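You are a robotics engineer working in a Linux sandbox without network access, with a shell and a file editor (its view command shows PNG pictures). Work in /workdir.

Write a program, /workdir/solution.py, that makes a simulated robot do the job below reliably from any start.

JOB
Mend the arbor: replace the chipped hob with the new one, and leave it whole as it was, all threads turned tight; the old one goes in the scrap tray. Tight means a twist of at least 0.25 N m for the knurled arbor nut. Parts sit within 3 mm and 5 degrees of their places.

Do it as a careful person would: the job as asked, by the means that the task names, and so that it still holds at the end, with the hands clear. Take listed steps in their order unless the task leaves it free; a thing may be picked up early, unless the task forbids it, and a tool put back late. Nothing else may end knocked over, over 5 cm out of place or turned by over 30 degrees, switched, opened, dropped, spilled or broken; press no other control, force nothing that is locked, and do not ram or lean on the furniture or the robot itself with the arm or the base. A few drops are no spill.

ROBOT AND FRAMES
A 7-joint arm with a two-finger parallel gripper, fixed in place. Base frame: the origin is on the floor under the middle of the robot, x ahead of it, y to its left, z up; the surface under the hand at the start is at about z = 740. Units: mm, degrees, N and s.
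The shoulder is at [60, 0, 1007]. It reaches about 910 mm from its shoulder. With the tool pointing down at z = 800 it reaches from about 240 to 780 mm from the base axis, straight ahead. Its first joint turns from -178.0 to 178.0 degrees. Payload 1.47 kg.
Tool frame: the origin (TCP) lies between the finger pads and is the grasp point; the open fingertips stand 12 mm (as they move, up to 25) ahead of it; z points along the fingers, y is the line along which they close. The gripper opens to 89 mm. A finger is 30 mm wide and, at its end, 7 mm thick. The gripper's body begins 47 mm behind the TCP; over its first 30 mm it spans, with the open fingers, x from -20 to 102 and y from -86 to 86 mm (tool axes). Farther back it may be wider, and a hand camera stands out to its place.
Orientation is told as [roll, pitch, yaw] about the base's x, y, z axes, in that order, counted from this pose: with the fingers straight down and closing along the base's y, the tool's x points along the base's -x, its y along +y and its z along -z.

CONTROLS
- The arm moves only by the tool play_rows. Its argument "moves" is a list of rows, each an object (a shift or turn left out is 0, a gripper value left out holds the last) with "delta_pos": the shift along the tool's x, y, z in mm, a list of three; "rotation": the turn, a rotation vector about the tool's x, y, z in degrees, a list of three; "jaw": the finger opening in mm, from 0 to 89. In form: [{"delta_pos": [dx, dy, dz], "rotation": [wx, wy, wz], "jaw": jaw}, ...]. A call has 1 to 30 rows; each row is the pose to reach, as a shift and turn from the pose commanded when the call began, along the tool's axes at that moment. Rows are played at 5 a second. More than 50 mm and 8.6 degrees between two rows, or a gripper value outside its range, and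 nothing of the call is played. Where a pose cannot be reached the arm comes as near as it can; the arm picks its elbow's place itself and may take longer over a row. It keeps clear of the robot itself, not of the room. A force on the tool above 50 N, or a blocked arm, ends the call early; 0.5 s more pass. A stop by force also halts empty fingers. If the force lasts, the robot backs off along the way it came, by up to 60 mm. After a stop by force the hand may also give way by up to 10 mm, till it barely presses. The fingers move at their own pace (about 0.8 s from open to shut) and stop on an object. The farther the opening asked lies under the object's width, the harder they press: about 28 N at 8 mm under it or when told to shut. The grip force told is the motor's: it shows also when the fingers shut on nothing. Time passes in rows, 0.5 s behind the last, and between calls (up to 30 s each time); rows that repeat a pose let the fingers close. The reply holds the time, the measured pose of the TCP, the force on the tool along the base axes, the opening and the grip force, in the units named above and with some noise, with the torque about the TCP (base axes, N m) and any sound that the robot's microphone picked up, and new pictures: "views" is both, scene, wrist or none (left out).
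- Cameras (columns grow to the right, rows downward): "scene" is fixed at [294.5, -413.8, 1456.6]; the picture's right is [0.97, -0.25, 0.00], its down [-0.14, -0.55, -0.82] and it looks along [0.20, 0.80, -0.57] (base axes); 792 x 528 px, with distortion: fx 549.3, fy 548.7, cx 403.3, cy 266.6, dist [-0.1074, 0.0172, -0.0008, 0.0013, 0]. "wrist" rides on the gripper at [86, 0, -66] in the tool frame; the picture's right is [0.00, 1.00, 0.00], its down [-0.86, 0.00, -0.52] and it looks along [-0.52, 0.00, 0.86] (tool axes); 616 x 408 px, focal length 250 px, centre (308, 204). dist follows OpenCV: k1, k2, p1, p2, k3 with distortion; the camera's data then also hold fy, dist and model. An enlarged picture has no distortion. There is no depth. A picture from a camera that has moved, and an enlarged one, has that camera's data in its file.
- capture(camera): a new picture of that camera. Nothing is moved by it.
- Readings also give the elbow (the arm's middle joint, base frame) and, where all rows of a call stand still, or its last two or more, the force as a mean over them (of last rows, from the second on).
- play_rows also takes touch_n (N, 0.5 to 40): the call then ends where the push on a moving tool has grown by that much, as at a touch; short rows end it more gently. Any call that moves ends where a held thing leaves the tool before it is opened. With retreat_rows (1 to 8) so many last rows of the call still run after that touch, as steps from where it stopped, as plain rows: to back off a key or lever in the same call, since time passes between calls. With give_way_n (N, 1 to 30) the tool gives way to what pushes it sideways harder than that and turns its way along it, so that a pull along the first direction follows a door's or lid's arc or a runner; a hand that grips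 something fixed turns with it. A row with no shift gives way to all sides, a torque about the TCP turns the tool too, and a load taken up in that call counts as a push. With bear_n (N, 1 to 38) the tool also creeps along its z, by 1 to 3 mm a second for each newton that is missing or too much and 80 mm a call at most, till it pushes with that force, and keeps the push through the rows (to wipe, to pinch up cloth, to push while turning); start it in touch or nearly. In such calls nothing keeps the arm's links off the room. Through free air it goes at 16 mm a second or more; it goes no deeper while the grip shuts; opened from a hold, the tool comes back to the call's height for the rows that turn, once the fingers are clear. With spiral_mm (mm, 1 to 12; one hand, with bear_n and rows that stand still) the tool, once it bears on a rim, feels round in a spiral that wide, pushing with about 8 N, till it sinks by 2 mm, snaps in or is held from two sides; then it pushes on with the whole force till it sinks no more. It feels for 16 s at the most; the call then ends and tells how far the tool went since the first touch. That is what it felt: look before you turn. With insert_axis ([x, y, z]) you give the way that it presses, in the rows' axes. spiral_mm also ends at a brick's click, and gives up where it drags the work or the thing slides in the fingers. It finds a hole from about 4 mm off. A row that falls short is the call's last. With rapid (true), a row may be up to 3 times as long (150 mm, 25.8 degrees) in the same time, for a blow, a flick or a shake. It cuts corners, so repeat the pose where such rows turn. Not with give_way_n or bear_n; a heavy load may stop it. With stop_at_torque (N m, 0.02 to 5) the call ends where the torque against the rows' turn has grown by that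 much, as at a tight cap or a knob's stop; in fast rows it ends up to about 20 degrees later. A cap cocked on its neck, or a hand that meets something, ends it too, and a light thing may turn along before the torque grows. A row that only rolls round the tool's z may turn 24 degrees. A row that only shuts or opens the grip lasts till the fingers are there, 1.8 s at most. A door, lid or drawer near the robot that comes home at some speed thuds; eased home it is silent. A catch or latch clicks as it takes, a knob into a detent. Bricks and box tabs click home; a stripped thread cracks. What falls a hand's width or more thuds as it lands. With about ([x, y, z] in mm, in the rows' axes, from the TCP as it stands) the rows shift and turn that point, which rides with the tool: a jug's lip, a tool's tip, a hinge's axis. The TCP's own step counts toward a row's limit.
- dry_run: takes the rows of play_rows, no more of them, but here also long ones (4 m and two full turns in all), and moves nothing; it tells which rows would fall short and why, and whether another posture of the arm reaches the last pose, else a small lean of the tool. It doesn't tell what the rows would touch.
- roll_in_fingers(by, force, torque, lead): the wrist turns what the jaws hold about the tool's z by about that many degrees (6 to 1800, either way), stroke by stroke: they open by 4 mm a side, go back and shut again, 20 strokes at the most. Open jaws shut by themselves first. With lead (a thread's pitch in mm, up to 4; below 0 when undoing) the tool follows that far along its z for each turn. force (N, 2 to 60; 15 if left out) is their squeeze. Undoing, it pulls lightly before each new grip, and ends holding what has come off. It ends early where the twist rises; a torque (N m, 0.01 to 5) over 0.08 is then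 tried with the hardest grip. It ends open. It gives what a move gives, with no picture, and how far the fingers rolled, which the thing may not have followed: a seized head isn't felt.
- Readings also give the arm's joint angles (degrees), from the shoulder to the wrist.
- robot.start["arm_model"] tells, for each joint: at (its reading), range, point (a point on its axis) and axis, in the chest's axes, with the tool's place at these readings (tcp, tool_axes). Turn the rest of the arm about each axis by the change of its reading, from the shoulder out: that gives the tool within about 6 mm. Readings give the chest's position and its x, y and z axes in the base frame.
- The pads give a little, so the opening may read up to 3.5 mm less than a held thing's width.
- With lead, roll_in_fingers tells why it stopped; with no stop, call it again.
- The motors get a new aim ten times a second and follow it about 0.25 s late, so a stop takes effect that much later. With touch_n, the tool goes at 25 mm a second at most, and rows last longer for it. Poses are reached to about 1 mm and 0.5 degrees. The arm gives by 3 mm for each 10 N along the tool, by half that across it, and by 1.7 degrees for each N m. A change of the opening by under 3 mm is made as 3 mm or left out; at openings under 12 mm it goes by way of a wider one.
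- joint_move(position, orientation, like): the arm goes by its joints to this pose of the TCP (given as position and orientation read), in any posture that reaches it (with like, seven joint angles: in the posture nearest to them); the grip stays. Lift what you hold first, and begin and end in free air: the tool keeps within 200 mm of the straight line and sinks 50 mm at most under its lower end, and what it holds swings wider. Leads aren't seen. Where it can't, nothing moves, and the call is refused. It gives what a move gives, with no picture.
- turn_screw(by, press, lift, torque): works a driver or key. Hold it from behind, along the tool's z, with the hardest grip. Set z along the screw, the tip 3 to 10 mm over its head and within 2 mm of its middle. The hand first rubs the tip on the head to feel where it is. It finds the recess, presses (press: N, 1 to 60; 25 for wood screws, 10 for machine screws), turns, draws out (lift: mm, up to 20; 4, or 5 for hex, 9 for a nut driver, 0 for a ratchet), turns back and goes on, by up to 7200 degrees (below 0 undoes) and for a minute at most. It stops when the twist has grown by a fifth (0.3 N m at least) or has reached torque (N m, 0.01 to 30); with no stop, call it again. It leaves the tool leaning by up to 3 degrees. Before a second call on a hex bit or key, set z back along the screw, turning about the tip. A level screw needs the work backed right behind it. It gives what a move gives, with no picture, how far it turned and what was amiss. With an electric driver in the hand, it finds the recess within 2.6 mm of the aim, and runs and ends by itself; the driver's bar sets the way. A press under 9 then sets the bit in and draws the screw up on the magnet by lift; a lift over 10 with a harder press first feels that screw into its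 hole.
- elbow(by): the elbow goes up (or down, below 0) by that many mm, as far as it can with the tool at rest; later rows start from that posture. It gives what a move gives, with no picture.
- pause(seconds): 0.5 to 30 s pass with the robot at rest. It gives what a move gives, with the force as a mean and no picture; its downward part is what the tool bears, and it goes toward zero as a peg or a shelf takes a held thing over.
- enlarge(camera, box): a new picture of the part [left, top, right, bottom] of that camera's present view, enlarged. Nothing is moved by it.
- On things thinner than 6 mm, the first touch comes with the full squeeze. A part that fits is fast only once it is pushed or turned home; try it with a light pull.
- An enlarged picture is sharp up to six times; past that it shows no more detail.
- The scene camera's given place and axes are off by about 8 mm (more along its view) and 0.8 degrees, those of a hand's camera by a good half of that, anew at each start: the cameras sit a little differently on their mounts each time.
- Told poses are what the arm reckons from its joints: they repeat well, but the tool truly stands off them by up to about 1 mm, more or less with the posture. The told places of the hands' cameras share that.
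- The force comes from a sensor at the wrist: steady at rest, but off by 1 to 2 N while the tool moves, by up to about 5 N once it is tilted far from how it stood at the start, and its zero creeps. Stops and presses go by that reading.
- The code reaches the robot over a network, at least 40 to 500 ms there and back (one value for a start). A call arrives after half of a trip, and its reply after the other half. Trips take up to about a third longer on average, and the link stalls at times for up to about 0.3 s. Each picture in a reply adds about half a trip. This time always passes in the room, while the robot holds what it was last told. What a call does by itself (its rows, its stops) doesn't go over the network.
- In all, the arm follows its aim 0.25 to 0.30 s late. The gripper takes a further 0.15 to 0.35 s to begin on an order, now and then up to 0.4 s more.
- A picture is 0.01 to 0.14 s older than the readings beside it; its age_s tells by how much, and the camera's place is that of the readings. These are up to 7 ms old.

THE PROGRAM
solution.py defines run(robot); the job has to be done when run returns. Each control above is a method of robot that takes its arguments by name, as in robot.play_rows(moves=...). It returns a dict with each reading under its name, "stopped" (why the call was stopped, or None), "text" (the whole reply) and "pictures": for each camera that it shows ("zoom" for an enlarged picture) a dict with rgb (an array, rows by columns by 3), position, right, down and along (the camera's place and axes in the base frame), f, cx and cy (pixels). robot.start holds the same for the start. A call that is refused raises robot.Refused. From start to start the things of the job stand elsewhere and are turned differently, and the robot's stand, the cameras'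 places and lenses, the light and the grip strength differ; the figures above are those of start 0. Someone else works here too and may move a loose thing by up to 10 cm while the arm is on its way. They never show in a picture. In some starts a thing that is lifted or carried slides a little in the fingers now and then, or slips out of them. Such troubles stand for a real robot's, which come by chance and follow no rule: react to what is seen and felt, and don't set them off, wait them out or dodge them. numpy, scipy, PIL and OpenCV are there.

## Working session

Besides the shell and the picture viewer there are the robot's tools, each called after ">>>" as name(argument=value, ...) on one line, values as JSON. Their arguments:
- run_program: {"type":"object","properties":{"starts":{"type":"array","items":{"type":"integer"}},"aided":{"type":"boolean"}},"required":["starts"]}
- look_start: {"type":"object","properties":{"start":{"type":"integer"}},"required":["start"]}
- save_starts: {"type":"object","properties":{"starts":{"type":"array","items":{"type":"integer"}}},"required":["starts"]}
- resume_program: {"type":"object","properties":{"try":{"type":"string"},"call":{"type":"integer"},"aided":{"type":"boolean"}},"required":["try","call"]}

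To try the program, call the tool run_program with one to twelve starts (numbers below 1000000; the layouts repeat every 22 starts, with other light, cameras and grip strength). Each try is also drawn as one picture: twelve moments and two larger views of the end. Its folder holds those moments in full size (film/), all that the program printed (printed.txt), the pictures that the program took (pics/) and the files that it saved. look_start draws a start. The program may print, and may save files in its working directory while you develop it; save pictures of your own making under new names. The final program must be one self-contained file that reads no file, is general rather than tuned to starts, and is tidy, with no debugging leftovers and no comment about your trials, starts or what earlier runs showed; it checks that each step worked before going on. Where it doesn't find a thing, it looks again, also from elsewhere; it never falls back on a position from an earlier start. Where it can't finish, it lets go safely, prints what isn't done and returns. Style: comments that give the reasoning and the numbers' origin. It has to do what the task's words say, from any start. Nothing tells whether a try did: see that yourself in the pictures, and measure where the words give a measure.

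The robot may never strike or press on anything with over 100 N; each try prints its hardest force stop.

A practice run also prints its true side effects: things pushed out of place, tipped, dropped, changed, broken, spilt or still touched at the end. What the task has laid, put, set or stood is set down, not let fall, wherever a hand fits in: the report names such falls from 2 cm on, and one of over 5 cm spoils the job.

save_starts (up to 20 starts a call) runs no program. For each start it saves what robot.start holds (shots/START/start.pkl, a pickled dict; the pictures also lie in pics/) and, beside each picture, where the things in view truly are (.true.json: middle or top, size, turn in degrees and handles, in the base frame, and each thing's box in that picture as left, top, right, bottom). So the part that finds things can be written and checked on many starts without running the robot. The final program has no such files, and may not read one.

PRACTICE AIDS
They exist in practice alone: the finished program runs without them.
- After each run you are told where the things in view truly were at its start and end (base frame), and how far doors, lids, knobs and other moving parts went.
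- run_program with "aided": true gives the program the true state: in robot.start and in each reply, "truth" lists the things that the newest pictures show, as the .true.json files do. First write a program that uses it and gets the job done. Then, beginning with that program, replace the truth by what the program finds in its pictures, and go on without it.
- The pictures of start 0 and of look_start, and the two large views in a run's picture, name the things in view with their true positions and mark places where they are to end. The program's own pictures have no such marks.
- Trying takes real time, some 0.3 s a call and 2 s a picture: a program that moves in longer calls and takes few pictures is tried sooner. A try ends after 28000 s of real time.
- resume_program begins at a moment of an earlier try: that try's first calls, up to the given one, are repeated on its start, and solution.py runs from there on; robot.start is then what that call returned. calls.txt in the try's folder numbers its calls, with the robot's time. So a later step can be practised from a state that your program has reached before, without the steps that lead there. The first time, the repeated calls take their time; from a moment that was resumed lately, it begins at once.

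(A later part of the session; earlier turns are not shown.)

```bash
cd /workdir; cat src/f_job.py; cat dev/scen2.py
```

```text
# ---------------------------------------------------------------- the job

NUT_START = NUT.seat + 7     # height of the nut's underside where the thread begins to bite
STROKE = 320.0               # what the last joint, with its range of 350, turns in one go
TIGHT = 0.42                 # N m aimed at, and what has to do if the pads slip sooner:
TIGHT_ENOUGH = 0.34          # still over the 0.25 asked, with the sensor's 0.05 of noise


# The hand's tilts for turning a part over. Past the first the camera comes too near the
# bench, past the second the flange. Gravity does the rest of the quarter turn.
TIP_FROM, TIP_TO = -14.0, 58.0


def grip_on(part, direction, tilt, aside=0):
    """The hand's pose in the part's frame. A tilted pad dips with its corner, 16 off its middle."""
    axes = hand_axes(direction, tilt)
    hold = part.hold + (0 if part.teeth else 16 * abs(np.sin(np.radians(tilt))))
    return Pose((hold - part.height) * UP + aside * heading(direction) - axes @ PADS, axes)


def shaft_tilts(part):
    return [HOB_TILT] if part.teeth else range(0, 17, 4)


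def fingertips(part, hand):
    """The four outer corners of the fingers, open round the part."""
    return hand @ np.array([[x, y * (part.width / 2 + 18), 22] for x in (-15, 15) for y in (-1, 1)])


def tipping(part, pose, axes, tilt):
    """How to take a fallen part with these tool axes and set it down at that tilt.

    Returns the hand's pose, and the hand's pose relative to a part that stands upright on
    the point where this one will touch down; as such it is carried. The pads come as near
    its middle as leaves the fingertips 2.5 over the ground, both before and after."""
    after, axis = hand_axes(0, tilt), axes.T @ pose.axes[:, 2]
    shifts, corners = grid(span(14, 1), [0], span(14, 1)), np.array([[-15, 0, 19], [15, 0, 19]])
    clearance = np.min([part.depth(a @ axis) + shifts @ a[2] + min(corners @ a[2]) for a in (axes, after)], 0)
    shift = shifts[np.argmin(norm(shifts) + 9 * np.maximum(2.5 - clearance, 0))] - PADS
    return (Pose(part.middle(pose) + axes @ shift, axes),
            Pose((part.depth(after @ axis) - part.height) * UP + after @ shift, after))


class Job:
    def __init__(self, robot):
        self.arm = Arm(robot)
        self.scout = Scout(self.arm)
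        self.tightened = False
        self.in_vain = []                # where the fingertips went since the last good pick
        self.steps = [(self.remove, part) for part in (NUT, *SPACERS, OLD_HOB)]
        self.steps += [(self.refit, part) for part in (NEW_HOB, *SPACERS[::-1], NUT)]

    def mend(self):
        """Each step looks where its part is and takes it a stage on, till it reports success."""
        self.scout.survey()
        while self.steps:
            step, part = self.steps[0]
            troubled = False
            for _ in range(14):
                try:
                    if troubled:
                        self.free_hand(part)
                    troubled = False
                    if step(part):
                        break
                except Mishap as mishap:
                    print(f"{part.name}: {mishap}; looking again")
                    troubled = True
            else:
                raise Failure(f"the {part.name} would not go where it belongs")
            del self.steps[0]
        self.arm.straighten()

    def free_hand(self, part):
        """After a mishap: let go of the part where it is safe, and get the hand up and clear."""
        arm, scout = self.arm, self.scout
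        if arm.part and scout.on_shaft(arm.load.p) and arm.underside < SHAFT_TOP - 2:
            # Let go high over its seat, it might come loose and fall.
            if arm.underside > part.seat + 15 and self.slide(SHAFT_TOP + 5, +1):
                self.park()
            else:
                self.let_go()
        elif arm.part:
            self.park()
        else:
            if arm.opening < part.width - 5:                # it has fallen somewhere under the hand
                scout.left_at[part] = arm.pose.p if scout.on_shaft(arm.pose.p) else at_height(arm.pose.p, TABLE + part.height)
            arm.set_jaws(part.width + 20)
        arm.straighten()

    # ------------------------------------------------------------ taking and setting down

    def hindrance(self, part, hand, ground):
        """A cost for what is in the open fingers' way, and for being near grips that failed."""
        lanes = grid(span(18, 6), [-1, 1], [6, 11, 16, 21])
        under = hand @ np.c_[lanes[:, 0], lanes[:, 1] * (part.width / 2 + lanes[:, 2]), np.full(len(lanes), 15)]
        tips = fingertips(part, hand)
        repeats = sum(np.exp(-(norm(tips[:, None] - failed) / 12) ** 2).sum() for failed in self.in_vain)
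        return 80 * np.mean(~map_values(ground, under)) + 2 * max(0, TABLE + 1 - tips[:, 2].min()) + 8 * repeats

    def best_grip(self, part, poses, tilts):
        """The grip that suits all these poses of the part best, and its cost.

        On the bench it is taken in the first pose, a little off its middle if need be."""
        loose = not self.scout.on_shaft(poses[0].p)
        ground = self.scout.ground_round(part, poses[0]) if loose else None

        def rated(direction, tilt, aside):
            grip = grip_on(part, direction, tilt, aside)
            cost = sum(self.scout.awkwardness(pose @ grip) for pose in poses) + abs(aside) / 2
            return grip, cost + (self.hindrance(part, poses[0] @ grip, ground) if loose else 0)

        ways = grid(part.grip_directions, tilts, span(6, 6) if loose and not part.teeth else [0])
        return min((rated(*way) for way in ways), key=lambda rating: rating[1])

    def reach(self, part, pose, grip):
        """Come down round the part with open fingers."""
        arm, hand = self.arm, pose @ grip
        over = hand.at(SHAFT_TOP + 38 if self.scout.on_shaft(pose.p) else CLUTTER + 25)
        arm.set_jaws(part.width + 22)
        self.scout.travel(over)
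        arm.settle(over)
        if not arm.feel(hand.p[2], 3):
            raise Mishap("something is in the fingers' way")
        arm.settle(hand)

    def pick(self, part, pose, grip):
        self.in_vain.append(fingertips(part, pose @ grip))
        self.reach(part, pose, grip)
        self.arm.grasp(part, pose)
        self.lift()

    def lift(self):
        self.in_vain.clear()
        self.arm.fly(self.arm.aim.at(CLUTTER + 45))

    def hand_for(self, pose):
        return pose @ self.arm.held.inverse()

    def easiest(self, top):
        """The held part upright with its top at that point, turned as suits the hand best."""
        return min((Pose(top, yaw(angle)) for angle in range(0, 360, 6)),
                   key=lambda pose: self.scout.awkwardness(self.hand_for(pose)))

    def set_down(self, pose):
        arm, hand = self.arm, self.hand_for(pose)
        self.scout.travel(hand.shifted(45 * UP))            # well over the tray's rim
        touched = not arm.feel(hand.p[2] - 12, 2)
        if not touched or arm.pose.p[2] > hand.p[2] + 18:
            raise Mishap("it met no level place to stand on")
        self.let_go()

    def let_go(self):
        arm = self.arm
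        self.scout.left_at[arm.part] = arm.load.p
        clear = SHAFT_TOP + 36 if self.scout.on_shaft(arm.load.p) else arm.aim.p[2] + 45
        arm.release()
        arm.follow(arm.path(arm.aim, arm.aim.at(clear), 15))

    def park(self):
        """A tilted hand needs the room that is kept for the new hob."""
        part, tilted = self.arm.part, self.arm.held.lean < 145
        self.set_down(self.easiest(self.scout.clear_spot_for(NEW_HOB if tilted else part) + part.height * UP))

    def is_parked(self, part, pose):
        return norm((part.middle(pose) - self.scout.spot_for(part)) * FLAT) < 20

    # ------------------------------------------------------------ fallen parts

    def rescue(self, part, pose):
        """Improve matters for a part on the bench that can't be taken as it is. False if it can."""
        if len(self.in_vain) > 1:
            self.pull_clear(part, pose)
        elif pose.lean > 45:
            self.tip(part, pose)
        else:
            return False
        return True

    def tip(self, part, pose):
        """Turn a fallen part a quarter on: from its head onto its side, or from there upright."""
        if pose.lean > 135:
            standing = part.end_for_end(pose).axes
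            ways = [(standing @ hand_axes(direction, TIP_FROM), TIP_TO) for direction in part.grip_directions]
        else:
            side = azimuth(pose.axes[:, 2])
            ways = [(hand_axes(side, tilt), min(TIP_TO, tilt + pose.lean - 12)) for tilt in (TIP_FROM, 0, 15, 30)]
        ground = self.scout.ground_round(part, pose)

        def cost(hand):
            return self.scout.awkwardness(hand) + self.hindrance(part, hand, ground)

        hand, grip = min((tipping(part, pose, *way) for way in ways), key=lambda plan: cost(plan[0]))
        if cost(hand) > 25 and not self.is_parked(part, pose):      # one finger's way is mostly barred
            return self.pull_clear(part, pose)
        self.pick(part, hand @ grip.inverse(), grip)
        self.park()

    def pull_clear(self, part, pose):
        """Take a part away from what it has come up against, by any grip that there is room for.

        It may swing round as the jaws close, so it is carried as an upright part of the width felt."""
        arm, ground = self.arm, self.scout.ground_round(part, pose)
        stand_in = Pose(part.foot(pose) + part.height * UP)

        def rated(direction, aside):
            grip = grip_on(replace(part, hold=22), direction, 0, aside)
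            endwise = min(abs(grip.axes[:, 1] @ pose.axes[:, 2]), 1)
            wide = replace(part, width=part.height * endwise + part.width * np.sqrt(1 - endwise ** 2))
            hand = stand_in @ grip
            return self.scout.awkwardness(hand) + self.hindrance(wide, hand, ground) + abs(aside) / 3, wide, grip

        _, wide, grip = min((rated(*way) for way in grid(range(0, 360, 10), span(12, 6))), key=lambda rating: rating[0])
        self.in_vain.append(fingertips(wide, stand_in @ grip))
        self.reach(wide, stand_in, grip)
        arm.set_jaws(part.height - 10)
        arm.grasp(replace(part, width=max(arm.opening, part.height)), stand_in)
        self.lift()
        self.park()

    # ------------------------------------------------------------ along the shaft

    def over_shaft(self, part):
        return self.scout.arbor.at(SHAFT_TOP + 8 + part.height)

    def wriggle(self, sense):
        """Free a part that sticks on its way up (+1) or down (-1). True once it moves on."""
        arm = self.arm
        z, depth = arm.pose.p[2], arm.underside
        twist = np.sign(arm.torque[2] - arm.rest[1][2]) or 1
        arm.ease()
        still = np.zeros(3)
        shifts = [(size * heading(side), still) for size in (1.2, 2.4) for side in range(0, 360, int(108 / size))]
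        turns = [(still, way * twist * angle * UP) for angle in range(2, 13, 2) for way in (1, -1)]
        rocks = [(still, 0.8 * heading(side)) for side in range(0, 360, 90)]
        if sense < 0 and depth > KEY_TOP + 3:               # on the shaft's end or its shoulder
            trials, push = shifts + turns + rocks, 4
        elif sense < 0 and depth > KEY_TOP - 4:             # on the key
            trials, push = turns + shifts[:4] + rocks, 4
        else:                                               # wedged
            trials, push = rocks + turns[:2], 7
        start, centre = arm.aim.at(z + sense * push), arm.load.p
        for shift, vector in [(still, still)] + trials:
            arm.move(start.turned(vector, centre).shifted(shift))
            if sense * (arm.pose.p[2] - z) > 2:
                return True
        arm.move(start.at(z))
        return False

    def slide(self, height, sense):
        """Take the held part along the shaft till its underside is at that height. False if it sticks.

        The arbor isn't fixed and slides at about 10 N, so the part is coaxed, not forced."""
        arm = self.arm
        for _ in range(20):
            # Going up, the hand first takes over the part's weight, 4 N at most.
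            arm.feel(arm.pose.p[2] + height - arm.underside + 3 * sense, 8 if sense > 0 else 5)
            if sense * (height - arm.underside) < 1.3 or not self.wriggle(sense):
                break
        return sense * (height - arm.underside) < 3

    def put_on(self, height):
        """Bring the held part over the shaft, keyway to key, and slide it down to that height."""
        arm, part = self.arm, self.arm.part
        self.scout.locate_arbor()
        pose = self.over_shaft(part)
        if not part.keyed:
            pose = self.easiest(pose.p)
        self.scout.travel(self.hand_for(pose).shifted(12 * UP))
        arm.measure_load()
        hand = self.hand_for(pose)
        if overreach(hand) > 8 or abs(to_polar(hand)[5]) > 150:
            raise Mishap("it sits badly in the fingers")
        arm.settle(hand)
        if not self.slide(height, -1):
            raise Mishap("it sticks on its way down the shaft")
        self.let_go()

    # ------------------------------------------------------------ the nut

    def regrip_nut(self, joint, z):
        """Open, wind the last joint to that angle, and grip again with the TCP at height z."""
        arm = self.arm
        arm.roll(joint - arm.joints[6], z - arm.aim.p[2], first=NUT.width + 12, last=NUT.width - 10)
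        if abs(arm.opening - NUT.width) > 4:
            raise Mishap("the fingers missed it")

    def nut_grip(self, pose):
        """The nut's pose without lean, and an upright grip on it."""
        return Pose(pose.p, yaw(bearing(pose.p))), grip_on(NUT, 0, 0)

    def unscrew(self, pose):
        arm = self.arm
        pose, grip = self.nut_grip(pose)
        self.reach(NUT, pose, grip)
        rise, free = PITCH * STROKE / 360, NUT_START + NUT.height
        for stroke in range(12):
            top = min(pose.p[2] + stroke * rise, free)
            self.regrip_nut(STROKE / 2, top + grip.p[2])
            arm.roll(-STROKE, rise)
            if top > free - 3.5:         # a light pull tells whether the thread still holds
                start, z = arm.aim, arm.pose.p[2]
                arm.move(start.shifted(4 * UP))
                if arm.pose.p[2] > z + 2.5:
                    return arm.grasp(NUT, arm.pose @ grip.inverse())
                arm.move(start)
        raise Mishap("it does not come off the thread")

    def screw_on(self, pose):
        arm = self.arm
        seated = NUT.seat + NUT.height
        pose, grip = self.nut_grip(pose)
        self.reach(NUT, pose, grip)
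        z, rise = seated + grip.p[2] + 3, PITCH * STROKE / 360
        for stroke in range(12):
            self.regrip_nut(-STROKE / 2, z)
            # The hand sinks a little faster than the thread, to make it bite. It slows down
            # near the seat, as the stop comes about a row late.
            slow = pose.p[2] - (stroke + 1) * rise < seated + 1.5
            if arm.roll(STROKE, -rise - 1.5, step=12 if slow else 24, stop_at_torque=0.15):
                break
        else:
            raise Mishap("the thread does not bite")
        self.regrip_nut(-STROKE / 2 + 100, z)
        twist = 0
        for _ in range(30):              # the pads hop over the knurl, so the peak counts
            arm.roll(3, step=1.5)
            twist = max(twist, arm.torque[2] - arm.rest[1][2])
            if twist > TIGHT:
                break
        if twist < TIGHT_ENOUGH:
            raise Mishap("it does not get tight")
        self.tightened = True
        arm.set_jaws(NUT.width + 20)
        self.scout.left_at[NUT] = at_height(pose.p, seated)
        arm.move(arm.aim.at(SHAFT_TOP + 36))

    # ------------------------------------------------------------ the steps

    def remove(self, part):
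        """Take the part a stage on towards its parking place or the tray. True once it is there."""
        arm, scout = self.arm, self.scout
        # The goal is looked at first, so that the part is carried high no longer than need be.
        goal = at_height(scout.find_tray().pose.p, TRAY_FLOOR) if part is OLD_HOB else scout.clear_spot_for(part)
        pose = scout.find(part)
        if scout.on_shaft(pose.p):
            self.take_off(part, pose)
        elif part is OLD_HOB and len(self.in_vain) > 2 and scout.tray.holds(part.middle(pose), margin=18):
            return True                  # it has slipped into the tray, where the fingers don't fit
        elif self.rescue(part, pose):
            return False
        else:
            self.pick(part, pose, self.best_grip(part, [pose], span(32, 8))[0])
        arm.measure_load()
        self.set_down(self.easiest(goal + part.height * UP))
        # The tray may have been moved meanwhile.
        return part is not OLD_HOB or scout.find_tray().holds(scout.left_at[part], margin=18)

    def take_off(self, part, pose):
        if part is NUT:
            self.unscrew(pose)
        else:
            lifted = pose.at(self.over_shaft(part).p[2])
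            self.reach(part, pose, self.best_grip(part, [lifted], shaft_tilts(part))[0])
            self.arm.grasp(part, pose)
            self.arm.ease()
        if not self.slide(SHAFT_TOP + 5, +1):
            raise Mishap("it sticks on its way up the shaft")
        if part is NUT:
            self.arm.roll(-self.arm.joints[6])              # the last stroke ended at the joint's limit

    def refit(self, part):
        """Take the part a stage on towards its seat. True once it is seen to sit there."""
        pose = self.scout.find(part)
        if not self.scout.on_shaft(pose.p):
            if not self.rescue(part, pose):
                self.fetch(part, pose)
        elif pose.p[2] < part.seat + part.height + (1 if part.keyed else 2.8) and (part.keyed or self.tightened):
            return True
        elif part is NUT:
            self.screw_on(pose)
        else:                            # hung up, and there's no telling how its keyway stands
            self.take_off(part, pose)
            self.park()
        return False

    def fetch(self, part, pose):
        """Bring a part from the bench onto the shaft, or first to where it can be taken for that."""
        scout, goal = self.scout, self.over_shaft(part)
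        if part is NUT:
            goal = Pose(goal.p, yaw(bearing(goal.p) - bearing(pose.p)) @ pose.axes)
        grip, cost = self.best_grip(part, [pose, goal], shaft_tilts(part))
        parked = self.is_parked(part, pose) and pose.lean < 2
        if part.teeth:
            ready = parked and max(abs(to_polar(place @ grip)[5]) for place in (pose, goal)) < 35
        else:
            ready = parked or cost < 15
        if ready:
            self.pick(part, pose, grip)
            self.put_on(NUT_START if part is NUT else part.seat)
        else:
            self.stage(part, pose)

    def stage(self, part, pose):
        """Take a part as it best can be, and stand it on its spot, turned as the shaft needs it."""
        scout = self.scout
        wanted, _ = self.best_grip(part, [self.over_shaft(part)], shaft_tilts(part))

        def staged(spot):
            return Pose(spot + part.height * UP, yaw(bearing(spot) - azimuth(wanted.axes[:, 0])))

        self.pick(part, pose, self.best_grip(part, [pose, staged(scout.spot_for(part))], span(32, 8))[0])
        self.arm.measure_load()
        self.set_down(staged(scout.clear_spot_for(part)))


def run(robot):
    job = Job(robot)
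    try:
        job.mend()
        print("The arbor is whole again with the new hob, and the old one is in the scrap tray.")
    except (Failure, robot.Refused) as trouble:
        print(f"Stopped: {trouble}.")
        print("Not done:", ", ".join(f"{step.__name__} the {part.name}" for step, part in job.steps) or "clear the hand")
        try:
            job.free_hand(job.steps[0][1] if job.steps else NUT)
        except (Failure, robot.Refused) as trouble:
            print(f"The hand could not be cleared: {trouble}.")

# ======== dev scenario: let parts fall from a modest height beside obstacles, then recover them
_sd = Job.set_down
_drop = {"done": set(), "rng": None}
def _set_down(self, pose):
    arm, scout = self.arm, self.scout
    part = arm.part
    if _drop["rng"] is None: _drop["rng"] = np.random.default_rng(int(abs(arm.mount.p[0]) * 1000))
    rng = _drop["rng"]
    if part.name in _drop["done"] or part is OLD_HOB: return _sd(self, pose)
    _drop["done"].add(part.name)
    if rng.random() < 0.4: return _sd(self, pose)
    tray = scout.find_tray()
    # lay it down on its side against the tray's near or side wall
    best = None
    for _ in range(200):
        k = rng.integers(2); s = rng.choice([-1, 1]); q = np.zeros(3); q[1 - k] = rng.uniform(-45, 45)
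        ang = rng.uniform(0, 360); n = tray.pose.axes[:, k] * s; e = abs(heading(ang) @ n)
        q[k] = s * (tray.sides[k] / 2 + (part.height * e + part.width * np.sqrt(1 - e * e)) / 2 + 3)
        p = at_height(tray.pose @ q, TABLE)
        if 470 < distance(p) < 680 and map_values(scout.headroom, p) > 60 and norm((p - scout.arbor.p) * FLAT) > 170 and abs(wrap(ang - bearing(p))) < 50 and map_values(scout.headroom, p - 80 * heading(ang)) > 40: best = p; break
    if best is None: return _sd(self, pose)
    axes = hand_axes(ang, 62)
    mid = part.middle(arm.held)
    hand = Pose(at_height(best, TABLE + 62) - axes @ mid, axes)
    scout.travel(hand.shifted(45 * UP)); arm.feel(hand.p[2], 3)
    L("== DROP", part.name, best, ang)
    self.let_go()
    scout.left_at[part] = at_height(best, TABLE + part.height)
    raise Mishap("(practice: laid against the tray)")
Job.set_down = _set_down
```

```bash
cd /workdir; cat dev/shim.py; cat dev/sm.sh; ls runs/019_start40; ls runs/019_start40/pics | wc -l
```

```text
# ======== development only: logging
import time as _t, traceback as _tb
np.set_printoptions(precision=1, suppress=True, linewidth=220)
_log = open("log.txt", "w"); _st = {"n": 0, "truth": {}, "pic": 0}
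def L(*a): print(*a, file=_log, flush=True)
_N = {"nut": "knurled arbor nut", "medium ring": "medium spacing ring", "bush": "running bush", "long ring": "long spacing ring", "chipped hob": "chipped hob", "new hob": "hob"}
class _R:
    def __init__(s, r): s._r = r; s.start = r.start; s.Refused = r.Refused; s._see(r.start)
    def _see(s, rep):
        for t in rep.get("truth") or []:
            if "centre" in t:
                old = _st["truth"].get(t["name"]); _st["truth"][t["name"]] = t
                if old and t["name"] in ("milling arbor", "scrap tray") and (norm(np.subtract(old["centre"], t["centre"])) > 1.5 or abs(wrap(old["yaw"] - t["yaw"])) > 1.5): L("!! MOVED", t["name"], old["centre"], old["yaw"], t["centre"], t["yaw"])
    def __getattr__(s, name):
        def call(**kw):
            rep = getattr(s._r, name)(**kw); _st["n"] += 1; s._see(rep)
            if name in ("play_rows", "joint_move", "elbow"):
                o = " ".join(f"{k[:5]}={v}" for k, v in kw.items() if k in ("touch_n", "stop_at_torque"))
                import sys
                f = sys._getframe(1); names = []
                while f and len(names) < 3:
                    if f.f_code.co_name not in ("play", "follow", "w", "<listcomp>", "<genexpr>"): names.append(f.f_code.co_name)
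                    f = f.f_back
                stop = (rep["stopped"] or "").replace("the force on the tool changed by as much as was asked", "touch").split("; the commanded")[0].replace("stopped in row", "@")
                L(f"  .{_st['n']} {name if name != 'play_rows' else ''}{'<'.join(names)} {o} p{np.array(rep['position'])} F{np.array(rep.get('mean force', rep['force']))} T{rep['wrist_torque']} {rep['opening']} j{[int(j) for j in rep['joint angles']]} t{rep['time']:.0f} {stop}")
                if "heard" in rep: L("!! heard", rep["heard"])
            else:
                _st["pic"] += 1; L(f"  .{_st['n']} {name} pic{_st['pic']}")
            return rep
        return call
def _cmp(part, pose):
    t = _st["truth"].get(_N[part.name])
    if pose is None or t is None: return f"truth {t and (t['centre'], t['yaw'], t['tilt'])}"
    return f"p{pose.p} lean {pose.lean:.1f} err{pose @ [0, 0, -part.height / 2] - t['centre']} yaw{wrap(azimuth(pose.axes[:, 0]) - t['yaw']):.1f} tilt {t['tilt']}"
def _wrap(owner, name, after=None, before=None):
    f = getattr(owner, name) if owner else globals()[name]
    def w(*a, **k):
        if before: before(*a, **k)
        r = f(*a, **k)
        if after: after(r, *a, **k)
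        return r
    w.__name__ = name
    setattr(owner, name, w) if owner else globals().__setitem__(name, w)
for _n in ("fit_from_two_sides", "refine", "find_notch"):
    _wrap(None, _n, lambda r, *a, n=_n, **k: L(f"    {n} {r[0].p} lean{r[0].lean:.1f} yaw{azimuth(r[0].axes[:, 0]):.1f} {r[1]:.2f}"))
_wrap(Scout, "calibrate", lambda r, s, p: L("* calibrate", r, s.arm.mount.p, turn_vector(s.arm.mount.axes), s.arbor and s.arbor.p, _st["truth"].get("milling arbor", {}).get("centre")))
_wrap(Scout, "inspect", lambda r, s, part, g, sp: L("* inspect", part.name, g, _cmp(part, r)))
_wrap(Scout, "inspect_lying", lambda r, s, part, g: L("* lying", part.name, g, _cmp(part, r), r and r.axes[:, 2] * 100))
_wrap(Job, "tip", None, lambda s, part, pose: L("!! tip", part.name, round(pose.lean)))
for _n in ("fitness", "is_gold"):
    _wrap(None, _n, lambda r, *a, n=_n: L(f"    {n} {r:.2f}"))
_wrap(Scout, "on_arbor", lambda r, s, part: L("* on_arbor", part.name, _cmp(part, r)))
_wrap(Scout, "locate_arbor", lambda r, s: L("* arbor", s.arbor.p, round(azimuth(s.arbor.axes[:, 0]), 1), [(t["centre"], wrap(t["yaw"] - 90)) for n, t in _st["truth"].items() if n == "milling arbor"]))
_wrap(Scout, "find_tray", lambda r, s: L("* tray", r.pose.p, r.sides, _st["truth"].get("scrap tray", {}).get("centre")))
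_wrap(Scout, "clear_spot_for", lambda r, s, part: L("* spot", part.name, r))
_wrap(Arm, "measure_load", lambda r, s: L("* load", s.part.name, "shift", s.held.p - _st["held"].p, "turn", turn_vector(s.held.axes @ _st["held"].axes.T), _cmp(s.part, s.load)), lambda s: _st.__setitem__("held", s.held))
_wrap(Job, "wriggle", lambda r, s, sense: L("* wriggle done", r, round(s.arm.underside, 1)), lambda s, sense: L("* wriggle", s.arm.part.name, sense, round(s.arm.underside, 1)))
_wrap(Job, "slide", lambda r, s, h, sense: L("* slid", s.arm.part.name, h, round(s.arm.underside, 1)))
_wrap(Job, "best_grip", lambda r, s, part, poses, tilts: L("* grip", part.name, [to_polar(p @ r[0]) for p in poses], round(r[1], 1)))
for _n in ("remove", "refit", "free_hand"):
    _wrap(Job, _n, None, lambda s, part, n=_n: L("==", n, part.name, "call", _st["n"]))
_run = run
_print = print
def print(*a, **k):
    _print(*a, **k)
    if "file" not in k: _print("!!", *a, file=_log, flush=True)
def run(robot):
    t0 = _t.process_time()
    try: _run(_R(robot))
    except Exception:
        L(_tb.format_exc()); print(_tb.format_exc()[-600:])
    L("== end calls", _st["n"], "pics", _st["pic"], "cpu", round(_t.process_time() - t0))
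#!/bin/bash
# summary of a run's log: only the noteworthy lines
for d in "$@"; do echo "### $d"; grep -h '^!!\|^== end\|^\* wriggle\|Traceback\|Error' $d/log.txt | cut -c1-160 | head -n 30; done
calls.txt
film
film.png
log.txt
pics
printed.txt
solution.py
480
```

```bash
cd /workdir; grep -v '^  \.' runs/019_start40/log.txt | cut -c1-220 | tail -60
```

```text
    fit_from_two_sides [446.5 -19.2 752.5] lean48.8 yaw31.5 0.18
    refine [452.4  -5.8 769.8] lean70.5 yaw58.5 0.23
    fit_from_two_sides [452.4  -5.8 769.8] lean70.5 yaw58.5 0.23
    refine [446.2  -6.3 768.3] lean69.0 yaw97.5 0.17
    fit_from_two_sides [446.2  -6.3 768.3] lean69.0 yaw97.5 0.17
* lying bush [444. -20. 776.] truth ([574.0, -279.0, 24.0], -2.0, 90) None
    refine [ 642.8 -182.3  757.2] lean1.5 yaw0.0 0.11
    fit_from_two_sides [ 642.8 -182.3  757.2] lean1.5 yaw0.0 0.11
    refine [ 641.5 -184.8  765. ] lean33.9 yaw1.1 0.11
    fit_from_two_sides [ 641.5 -184.8  765. ] lean33.9 yaw1.1 0.11
* inspect bush [ 639.3 -175.6  776. ] truth ([574.0, -279.0, 24.0], -2.0, 90)
    refine [ 355.6 -142.9  774.4] lean0.4 yaw0.0 0.02
    fit_from_two_sides [ 355.6 -142.9  774.4] lean0.4 yaw0.0 0.02
    refine [ 354.8 -133.8  752.1] lean34.2 yaw-4.7 0.01
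    fit_from_two_sides [ 354.8 -133.8  752.1] lean34.2 yaw-4.7 0.01
* inspect bush [ 372.3 -135.1  776. ] truth ([574.0, -279.0, 24.0], -2.0, 90)
    refine [541.  125.8 764.4] lean1.2 yaw-0.0 0.09
    fit_from_two_sides [541.  125.8 764.4] lean1.2 yaw-0.0 0.09
    refine [540.3 126.1 765.1] lean24.9 yaw-2.7 0.10
    fit_from_two_sides [540.3 126.1 765.1] lean24.9 yaw-2.7 0.10
* inspect bush [536. 124. 776.] truth ([574.0, -279.0, 24.0], -2.0, 90)
    refine [558.4 105.2 748.6] lean90.2 yaw100.0 0.17
    fit_from_two_sides [558.4 105.2 748.6] lean90.2 yaw100.0 0.17
    refine [548.  103.1 747.8] lean90.2 yaw121.2 0.17
    fit_from_two_sides [548.  103.1 747.8] lean90.2 yaw121.2 0.17
    refine [549.8 130.7 754.6] lean69.8 yaw-31.9 0.09
    fit_from_two_sides [549.8 130.7 754.6] lean69.8 yaw-31.9 0.09
    refine [540.9 122.7 753.5] lean49.2 yaw13.1 0.12
    fit_from_two_sides [540.9 122.7 753.5] lean49.2 yaw13.1 0.12
    refine [551.2 128.4 753.9] lean50.2 yaw100.1 0.07
    fit_from_two_sides [551.2 128.4 753.9] lean50.2 yaw100.1 0.07
    refine [544.  114.8 748. ] lean89.6 yaw115.1 0.11
    fit_from_two_sides [544.  114.8 748. ] lean89.6 yaw115.1 0.11
* lying bush [536. 124. 776.] truth ([574.0, -279.0, 24.0], -2.0, 90) None
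    refine [621.6 393.2 792.1] lean1.7 yaw0.0 0.48
    fit_from_two_sides [621.6 393.2 792.1] lean1.7 yaw0.0 0.48
    refine [621.5 393.4 792.5] lean7.1 yaw-0.1 0.41
    fit_from_two_sides [621.5 393.4 792.5] lean7.1 yaw-0.1 0.41
    refine [621.6 393.2 792.1] lean0.0 yaw-71.9 0.81
    find_notch [621.6 393.2 792.1] lean0.0 yaw-71.9 0.68
    fitness 0.52
    fitness 0.12
* inspect bush [620. 388. 776.] truth ([574.0, -279.0, 24.0], -2.0, 90)
    refine [618.4 369.1 783.9] lean89.5 yaw-95.7 0.36
    fit_from_two_sides [618.4 369.1 783.9] lean89.5 yaw-95.7 0.36
    refine [644.9 387.9 761.4] lean69.6 yaw-8.8 0.27
    fit_from_two_sides [644.9 387.9 761.4] lean69.6 yaw-8.8 0.27
    refine [646.6 398.1 762.2] lean90.1 yaw-161.8 0.21
    fit_from_two_sides [646.6 398.1 762.2] lean90.1 yaw-161.8 0.21
    refine [616.1 391.2 778.1] lean50.4 yaw45.2 0.29
    fit_from_two_sides [616.1 391.2 778.1] lean50.4 yaw45.2 0.29
    refine [621.2 386.1 777.5] lean89.9 yaw102.0 0.25
    fit_from_two_sides [621.2 386.1 777.5] lean89.9 yaw102.0 0.25
    refine [609.4 392.1 762.5] lean71.1 yaw165.2 0.31
    fit_from_two_sides [609.4 392.1 762.5] lean71.1 yaw165.2 0.31
* lying bush [620. 388. 776.] truth ([574.0, -279.0, 24.0], -2.0, 90) None
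!! Stopped: the bush was not found.
!! Not done: remove the bush, remove the long ring, remove the chipped hob, refit the new hob, refit the long ring, refit the bush, refit the medium ring, refit the nut
== free_hand bush call 664
== end calls 667 pics 238 cpu 160
```

```bash
cd /workdir; for s in 40 41 45 46; do echo "#### $s"; grep -h '^!!\|^== \|^\* \(inspect\|lying\).* p\[\|^\* spot\|^\* tray' runs/019_start$s/log.txt | cut -c1-200 | head -60; done
```

```text
#### 40
== remove nut call 20
* spot nut [400. 140. 740.]
* inspect nut [569.  207.9 946. ] p[568.8 207.7 945.8] lean 0.0 err[-0.2 -0.3 -0.2] yaw68.8 tilt 0
* tray [565.9   2.8 770. ] [134.1 156.2] [568.0, 0.0, 755.0]
== DROP nut [607.6 -93.4 740. ] 0.8863162475783737
!! nut: (practice: laid against the tray); looking again
== free_hand nut call 74
== remove nut call 77
* spot nut [400. 140. 740.]
* inspect nut [640.6 -90.4 766. ] p[641.2 -91.6 760. ] lean 0.0 err[ 0.2 -0.6  0. ] yaw-21.3 tilt 0
== remove medium ring call 114
* spot medium ring [444. -20. 740.]
== remove bush call 146
* spot bush [388. 396. 740.]
* tray [566.3  -0.2 770. ] [133.  151.1] [568.0, 0.0, 755.0]
== DROP bush [ 603.3 -102.1  740. ] 322.65043988798186
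!! MOVED scrap tray [568.0, 0.0, 755.0] -82.0 [567.0, 2.0, 755.0] -82.0
!! bush: (practice: laid against the tray); looking again
== free_hand bush call 185
!! heard thud
== remove bush call 188
* spot bush [388. 396. 740.]
!! Stopped: the bush was not found.
!! Not done: remove the bush, remove the long ring, remove the chipped hob, refit the new hob, refit the long ring, refit the bush, refit the medium ring, refit the nut
== free_hand bush call 664
== end calls 667 pics 238 cpu 160
#### 41
== remove nut call 20
* spot nut [532. 248. 740.]
* inspect nut [669.4 122.2 946. ] p[669.4 122.3 945.8] lean 0.0 err[-0.6  0.3 -0.2] yaw-42.4 tilt 0
* tray [ 645.1 -105.2  770. ] [133.7 159.1] [648.0, -109.0, 755.0]
== DROP nut [ 692.7 -200.8  740. ] 2.8777667496044312
!! nut: (practice: laid against the tray); looking again
== free_hand nut call 73
== remove nut call 76
* spot nut [532. 248. 740.]
* inspect nut [ 641.7 -208.3  766. ] p[ 642.1 -208.2  739.7] lean 180.0 err[-0.9 -0.2 -0.3] yaw-99.6 tilt 180
!! tip nut 180
* spot new hob [488. 160. 740.]
== remove nut call 117
* spot nut [532. 248. 740.]
* lying nut [476. 152. 766.] p[490.6 157.7 758.7] lean 90.4 err[-0.3 -0.7 -0.3] yaw90.7 tilt 90 [99.1 13.5 -0.7]
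!! tip nut 90
* spot new hob [488. 160. 740.]
== remove nut call 180
* spot nut [532. 248. 740.]
* inspect nut [487.8 159.5 758. ] p[487.4 159.5 759.8] lean 0.0 err[-0.6 -0.5 -0.2] yaw178.3 tilt 0
== remove medium ring call 208
* spot medium ring [512. -84. 740.]
* tray [ 646.9 -112.2  770. ] [133.5 156.4] [648.0, -108.0, 755.0]
== DROP medium ring [ 635.2 -215.8  740. ] 327.3567325551455
!! medium ring: (practice: laid against the tray); looking again
== free_hand medium ring call 251
== remove medium ring call 254
* spot medium ring [512. -84. 740.]
* lying medium ring [ 604. -192.  762.] p[ 599.9 -216.5  758. ] lean 90.0 err[-0.6  0.1 -0. ] yaw90.2 tilt 90 [ 56.5 -82.5  -0.1]
!! tip medium ring 90
!! medium ring: something is in the fingers' way; looking again
== free_hand medium ring call 333
== remove medium ring call 336
* spot medium ring [512. -84. 740.]
!! Stopped: the medium ring was not found.
!! Not done: remove the medium ring, remove the bush, remove the long ring, remove the chipped hob, refit the new hob, refit the long ring, refit the bush, refit the medium ring, refit the nut
== free_hand medium ring call 798
== end calls 801 pics 294 cpu 209
#### 45
== remove nut call 20
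* spot nut [ 468. -120.  740.]
* inspect nut [ 617.7 -235.8  946. ] p[ 617.5 -235.9  946. ] lean 0.0 err[0.5 0.1 0. ] yaw178.6 tilt 0
* tray [ 565.5 -451.9  770. ] [150.5 131.1] [564.0, -451.0, 755.0]
== DROP nut [ 490.5 -425.7  740. ] 347.66859878797334
!! nut: (practice: laid against the tray); looking again
== free_hand nut call 69
== remove nut call 72
* spot nut [ 468. -120.  740.]
* inspect nut [ 393.  -392.7  766. ] p[ 390.1 -394.1  759.9] lean 0.0 err[ 0.1 -0.1 -0.1] yaw-23.3 tilt 0
== remove medium ring call 109
* spot medium ring [ 444. -412.  740.]
* tray [ 562.8 -454.7  770. ] [157.3 136.9] [564.0, -451.0, 755.0]
== DROP medium ring [ 464.8 -476.   740. ] 299.82471737144226
!! medium ring: (practice: laid against the tray); looking again
== free_hand medium ring call 147
== remove medium ring call 150
* spot medium ring [424. -48. 740.]
* inspect medium ring [ 439.3 -434.   762. ] p[ 437.8 -433.9  755.3] lean 0.0 err[-0.2  0.1 -0.7] yaw-0.4 tilt 180
== remove bush call 190
* spot bush [ 336. -344.  740.]
* tray [ 562.7 -455.2  770. ] [158.3 136.9] [564.0, -451.0, 755.0]
== DROP bush [ 474.7 -401.3  740. ] 270.7119956123289
!! bush: (practice: laid against the tray); looking again
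== free_hand bush call 230
== remove bush call 233
* spot bush [ 336. -344.  740.]
* inspect bush [ 480.7 -339.8  776. ] p[ 479.6 -339.9  769.5] lean 0.0 err[  4.6  62.1 -47.5] yaw72.2 tilt 62
== remove long ring call 268
* spot long ring [ 360. -428.  740.]
* tray [ 564.4 -455.8  770. ] [159.1 138. ] [565.0, -451.0, 755.0]
== DROP long ring [ 464.3 -473.2  740. ] 267.39489904089817
!! long ring: (practice: laid against the tray); looking again
== free_hand long ring call 306
== remove long ring call 309
* spot long ring [ 360. -428.  740.]
* inspect long ring [ 431.3 -450.7  768. ] p[ 429.1 -451.1  761.4] lean 0.0 err[ 0.1 -0.1 -0.6] yaw0.1 tilt 180
== remove chipped hob call 344
* tray [ 564.4 -455.8  770. ] [158.4 136.6] [566.0, -451.0, 755.0]
* tray [ 564.4 -455.4  770. ] [158.4 137.7] [566.0, -451.0, 755.0]
== refit new hob call 398
* inspect new hob [630.9 -42.5 786. ] p[628.6 -46.7 791.4] lean 0.0 err[-0.4 -0.7 -0.6] yaw-0.2 tilt 0
* spot new hob [ 432. -252.  740.]
== refit new hob call 427
* inspect new hob [ 432.5 -251.8  779.5] p[ 432.7 -252.2  779.2] lean 0.0 err[-0.3 -0.2 -0.8] yaw0.3 tilt 0
== refit new hob call 456
== refit long ring call 465
* inspect long ring [ 360.6 -428.5  761.4] p[ 359.6 -427.6  761.4] lean 0.0 err[ 0.6 -0.6 -0.6] yaw0.0 tilt 180
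== refit long ring call 491
== refit bush call 500
* inspect bush [ 336.3 -344.   769.3] p[ 336.6 -344.   770. ] lean 0.0 err[-0.4  0.  -0. ] yaw0.2 tilt 180
== refit bush call 526
== refit medium ring call 535
* inspect medium ring [424.6 -47.8 755. ] p[424.4 -48.  755.6] lean 0.0 err[ 0.4  0.  -0.4] yaw-0.1 tilt 180
== refit medium ring call 578
== refit nut call 587
* inspect nut [ 468.3 -119.6  759.6] p[ 468.1 -119.9  759.9] lean 0.0 err[ 0.1  0.1 -0.1] yaw179.2 tilt 0
== refit nut call 614
* inspect nut [ 617.9 -236.   953.2] p[ 617.5 -236.   953. ] lean 0.0 err[-0.5 -0.   0. ] yaw-21.4 tilt 0
== refit nut call 652
#### 46
== remove nut call 19
* spot nut [ 384. -384.  740.]
* inspect nut [ 377.5 -575.   946. ] p[ 377.4 -574.9  945.6] lean 0.0 err[-0.6 -0.9 -0.4] yaw-125.5 tilt 0
* tray [ 243.2 -723.   770. ] [159.2 133.9] [241.0, -726.0, 755.0]
== DROP nut [ 216.9 -633.5  740. ] 254.0981015366666
!! MOVED scrap tray [241.0, -726.0, 755.0] -150.0 [241.0, -728.0, 755.0] -150.0
!! nut: (practice: laid against the tray); looking again
== free_hand nut call 64
== remove nut call 67
* spot nut [ 384. -384.  740.]
* inspect nut [ 194.4 -644.   766. ] p[ 193.5 -644.7  760. ] lean 0.0 err[-1.5 -0.7 -0. ] yaw-9.3 tilt 0
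== remove medium ring call 102
* spot medium ring [ 316. -328.  740.]
* tray [ 234.4 -729.2  770. ] [159.8 136.5] [241.0, -728.0, 755.0]
== DROP medium ring [ 166.2 -664.1  740. ] 247.5089591928623
!! medium ring: (practice: laid against the tray); looking again
== free_hand medium ring call 144
== remove medium ring call 147
* spot medium ring [ 316. -328.  740.]
* inspect medium ring [ 124.2 -704.6  762. ] p[ 122.5 -705.1  756.4] lean 0.0 err[-1.5 -0.1  0.4] yaw0.3 tilt 0
== remove bush call 191
* spot bush [  84. -500.  740.]
== remove long ring call 224
* spot long ring [  72. -600.  740.]
* tray [ 234.9 -729.5  770. ] [160.3 135.5] [242.0, -729.0, 755.0]
!! heard thud
!! long ring: it slipped out of the fingers; looking again
== free_hand long ring call 258
!! heard thud, thud, thud
== remove long ring call 261
* spot long ring [  72. -600.  740.]
!! Stopped: the long ring was not found.
!! Not done: remove the long ring, remove the chipped hob, refit the new hob, refit the long ring, refit the bush, refit the medium ring, refit the nut
== free_hand long ring call 584
== end calls 587 pics 200 cpu 113
```

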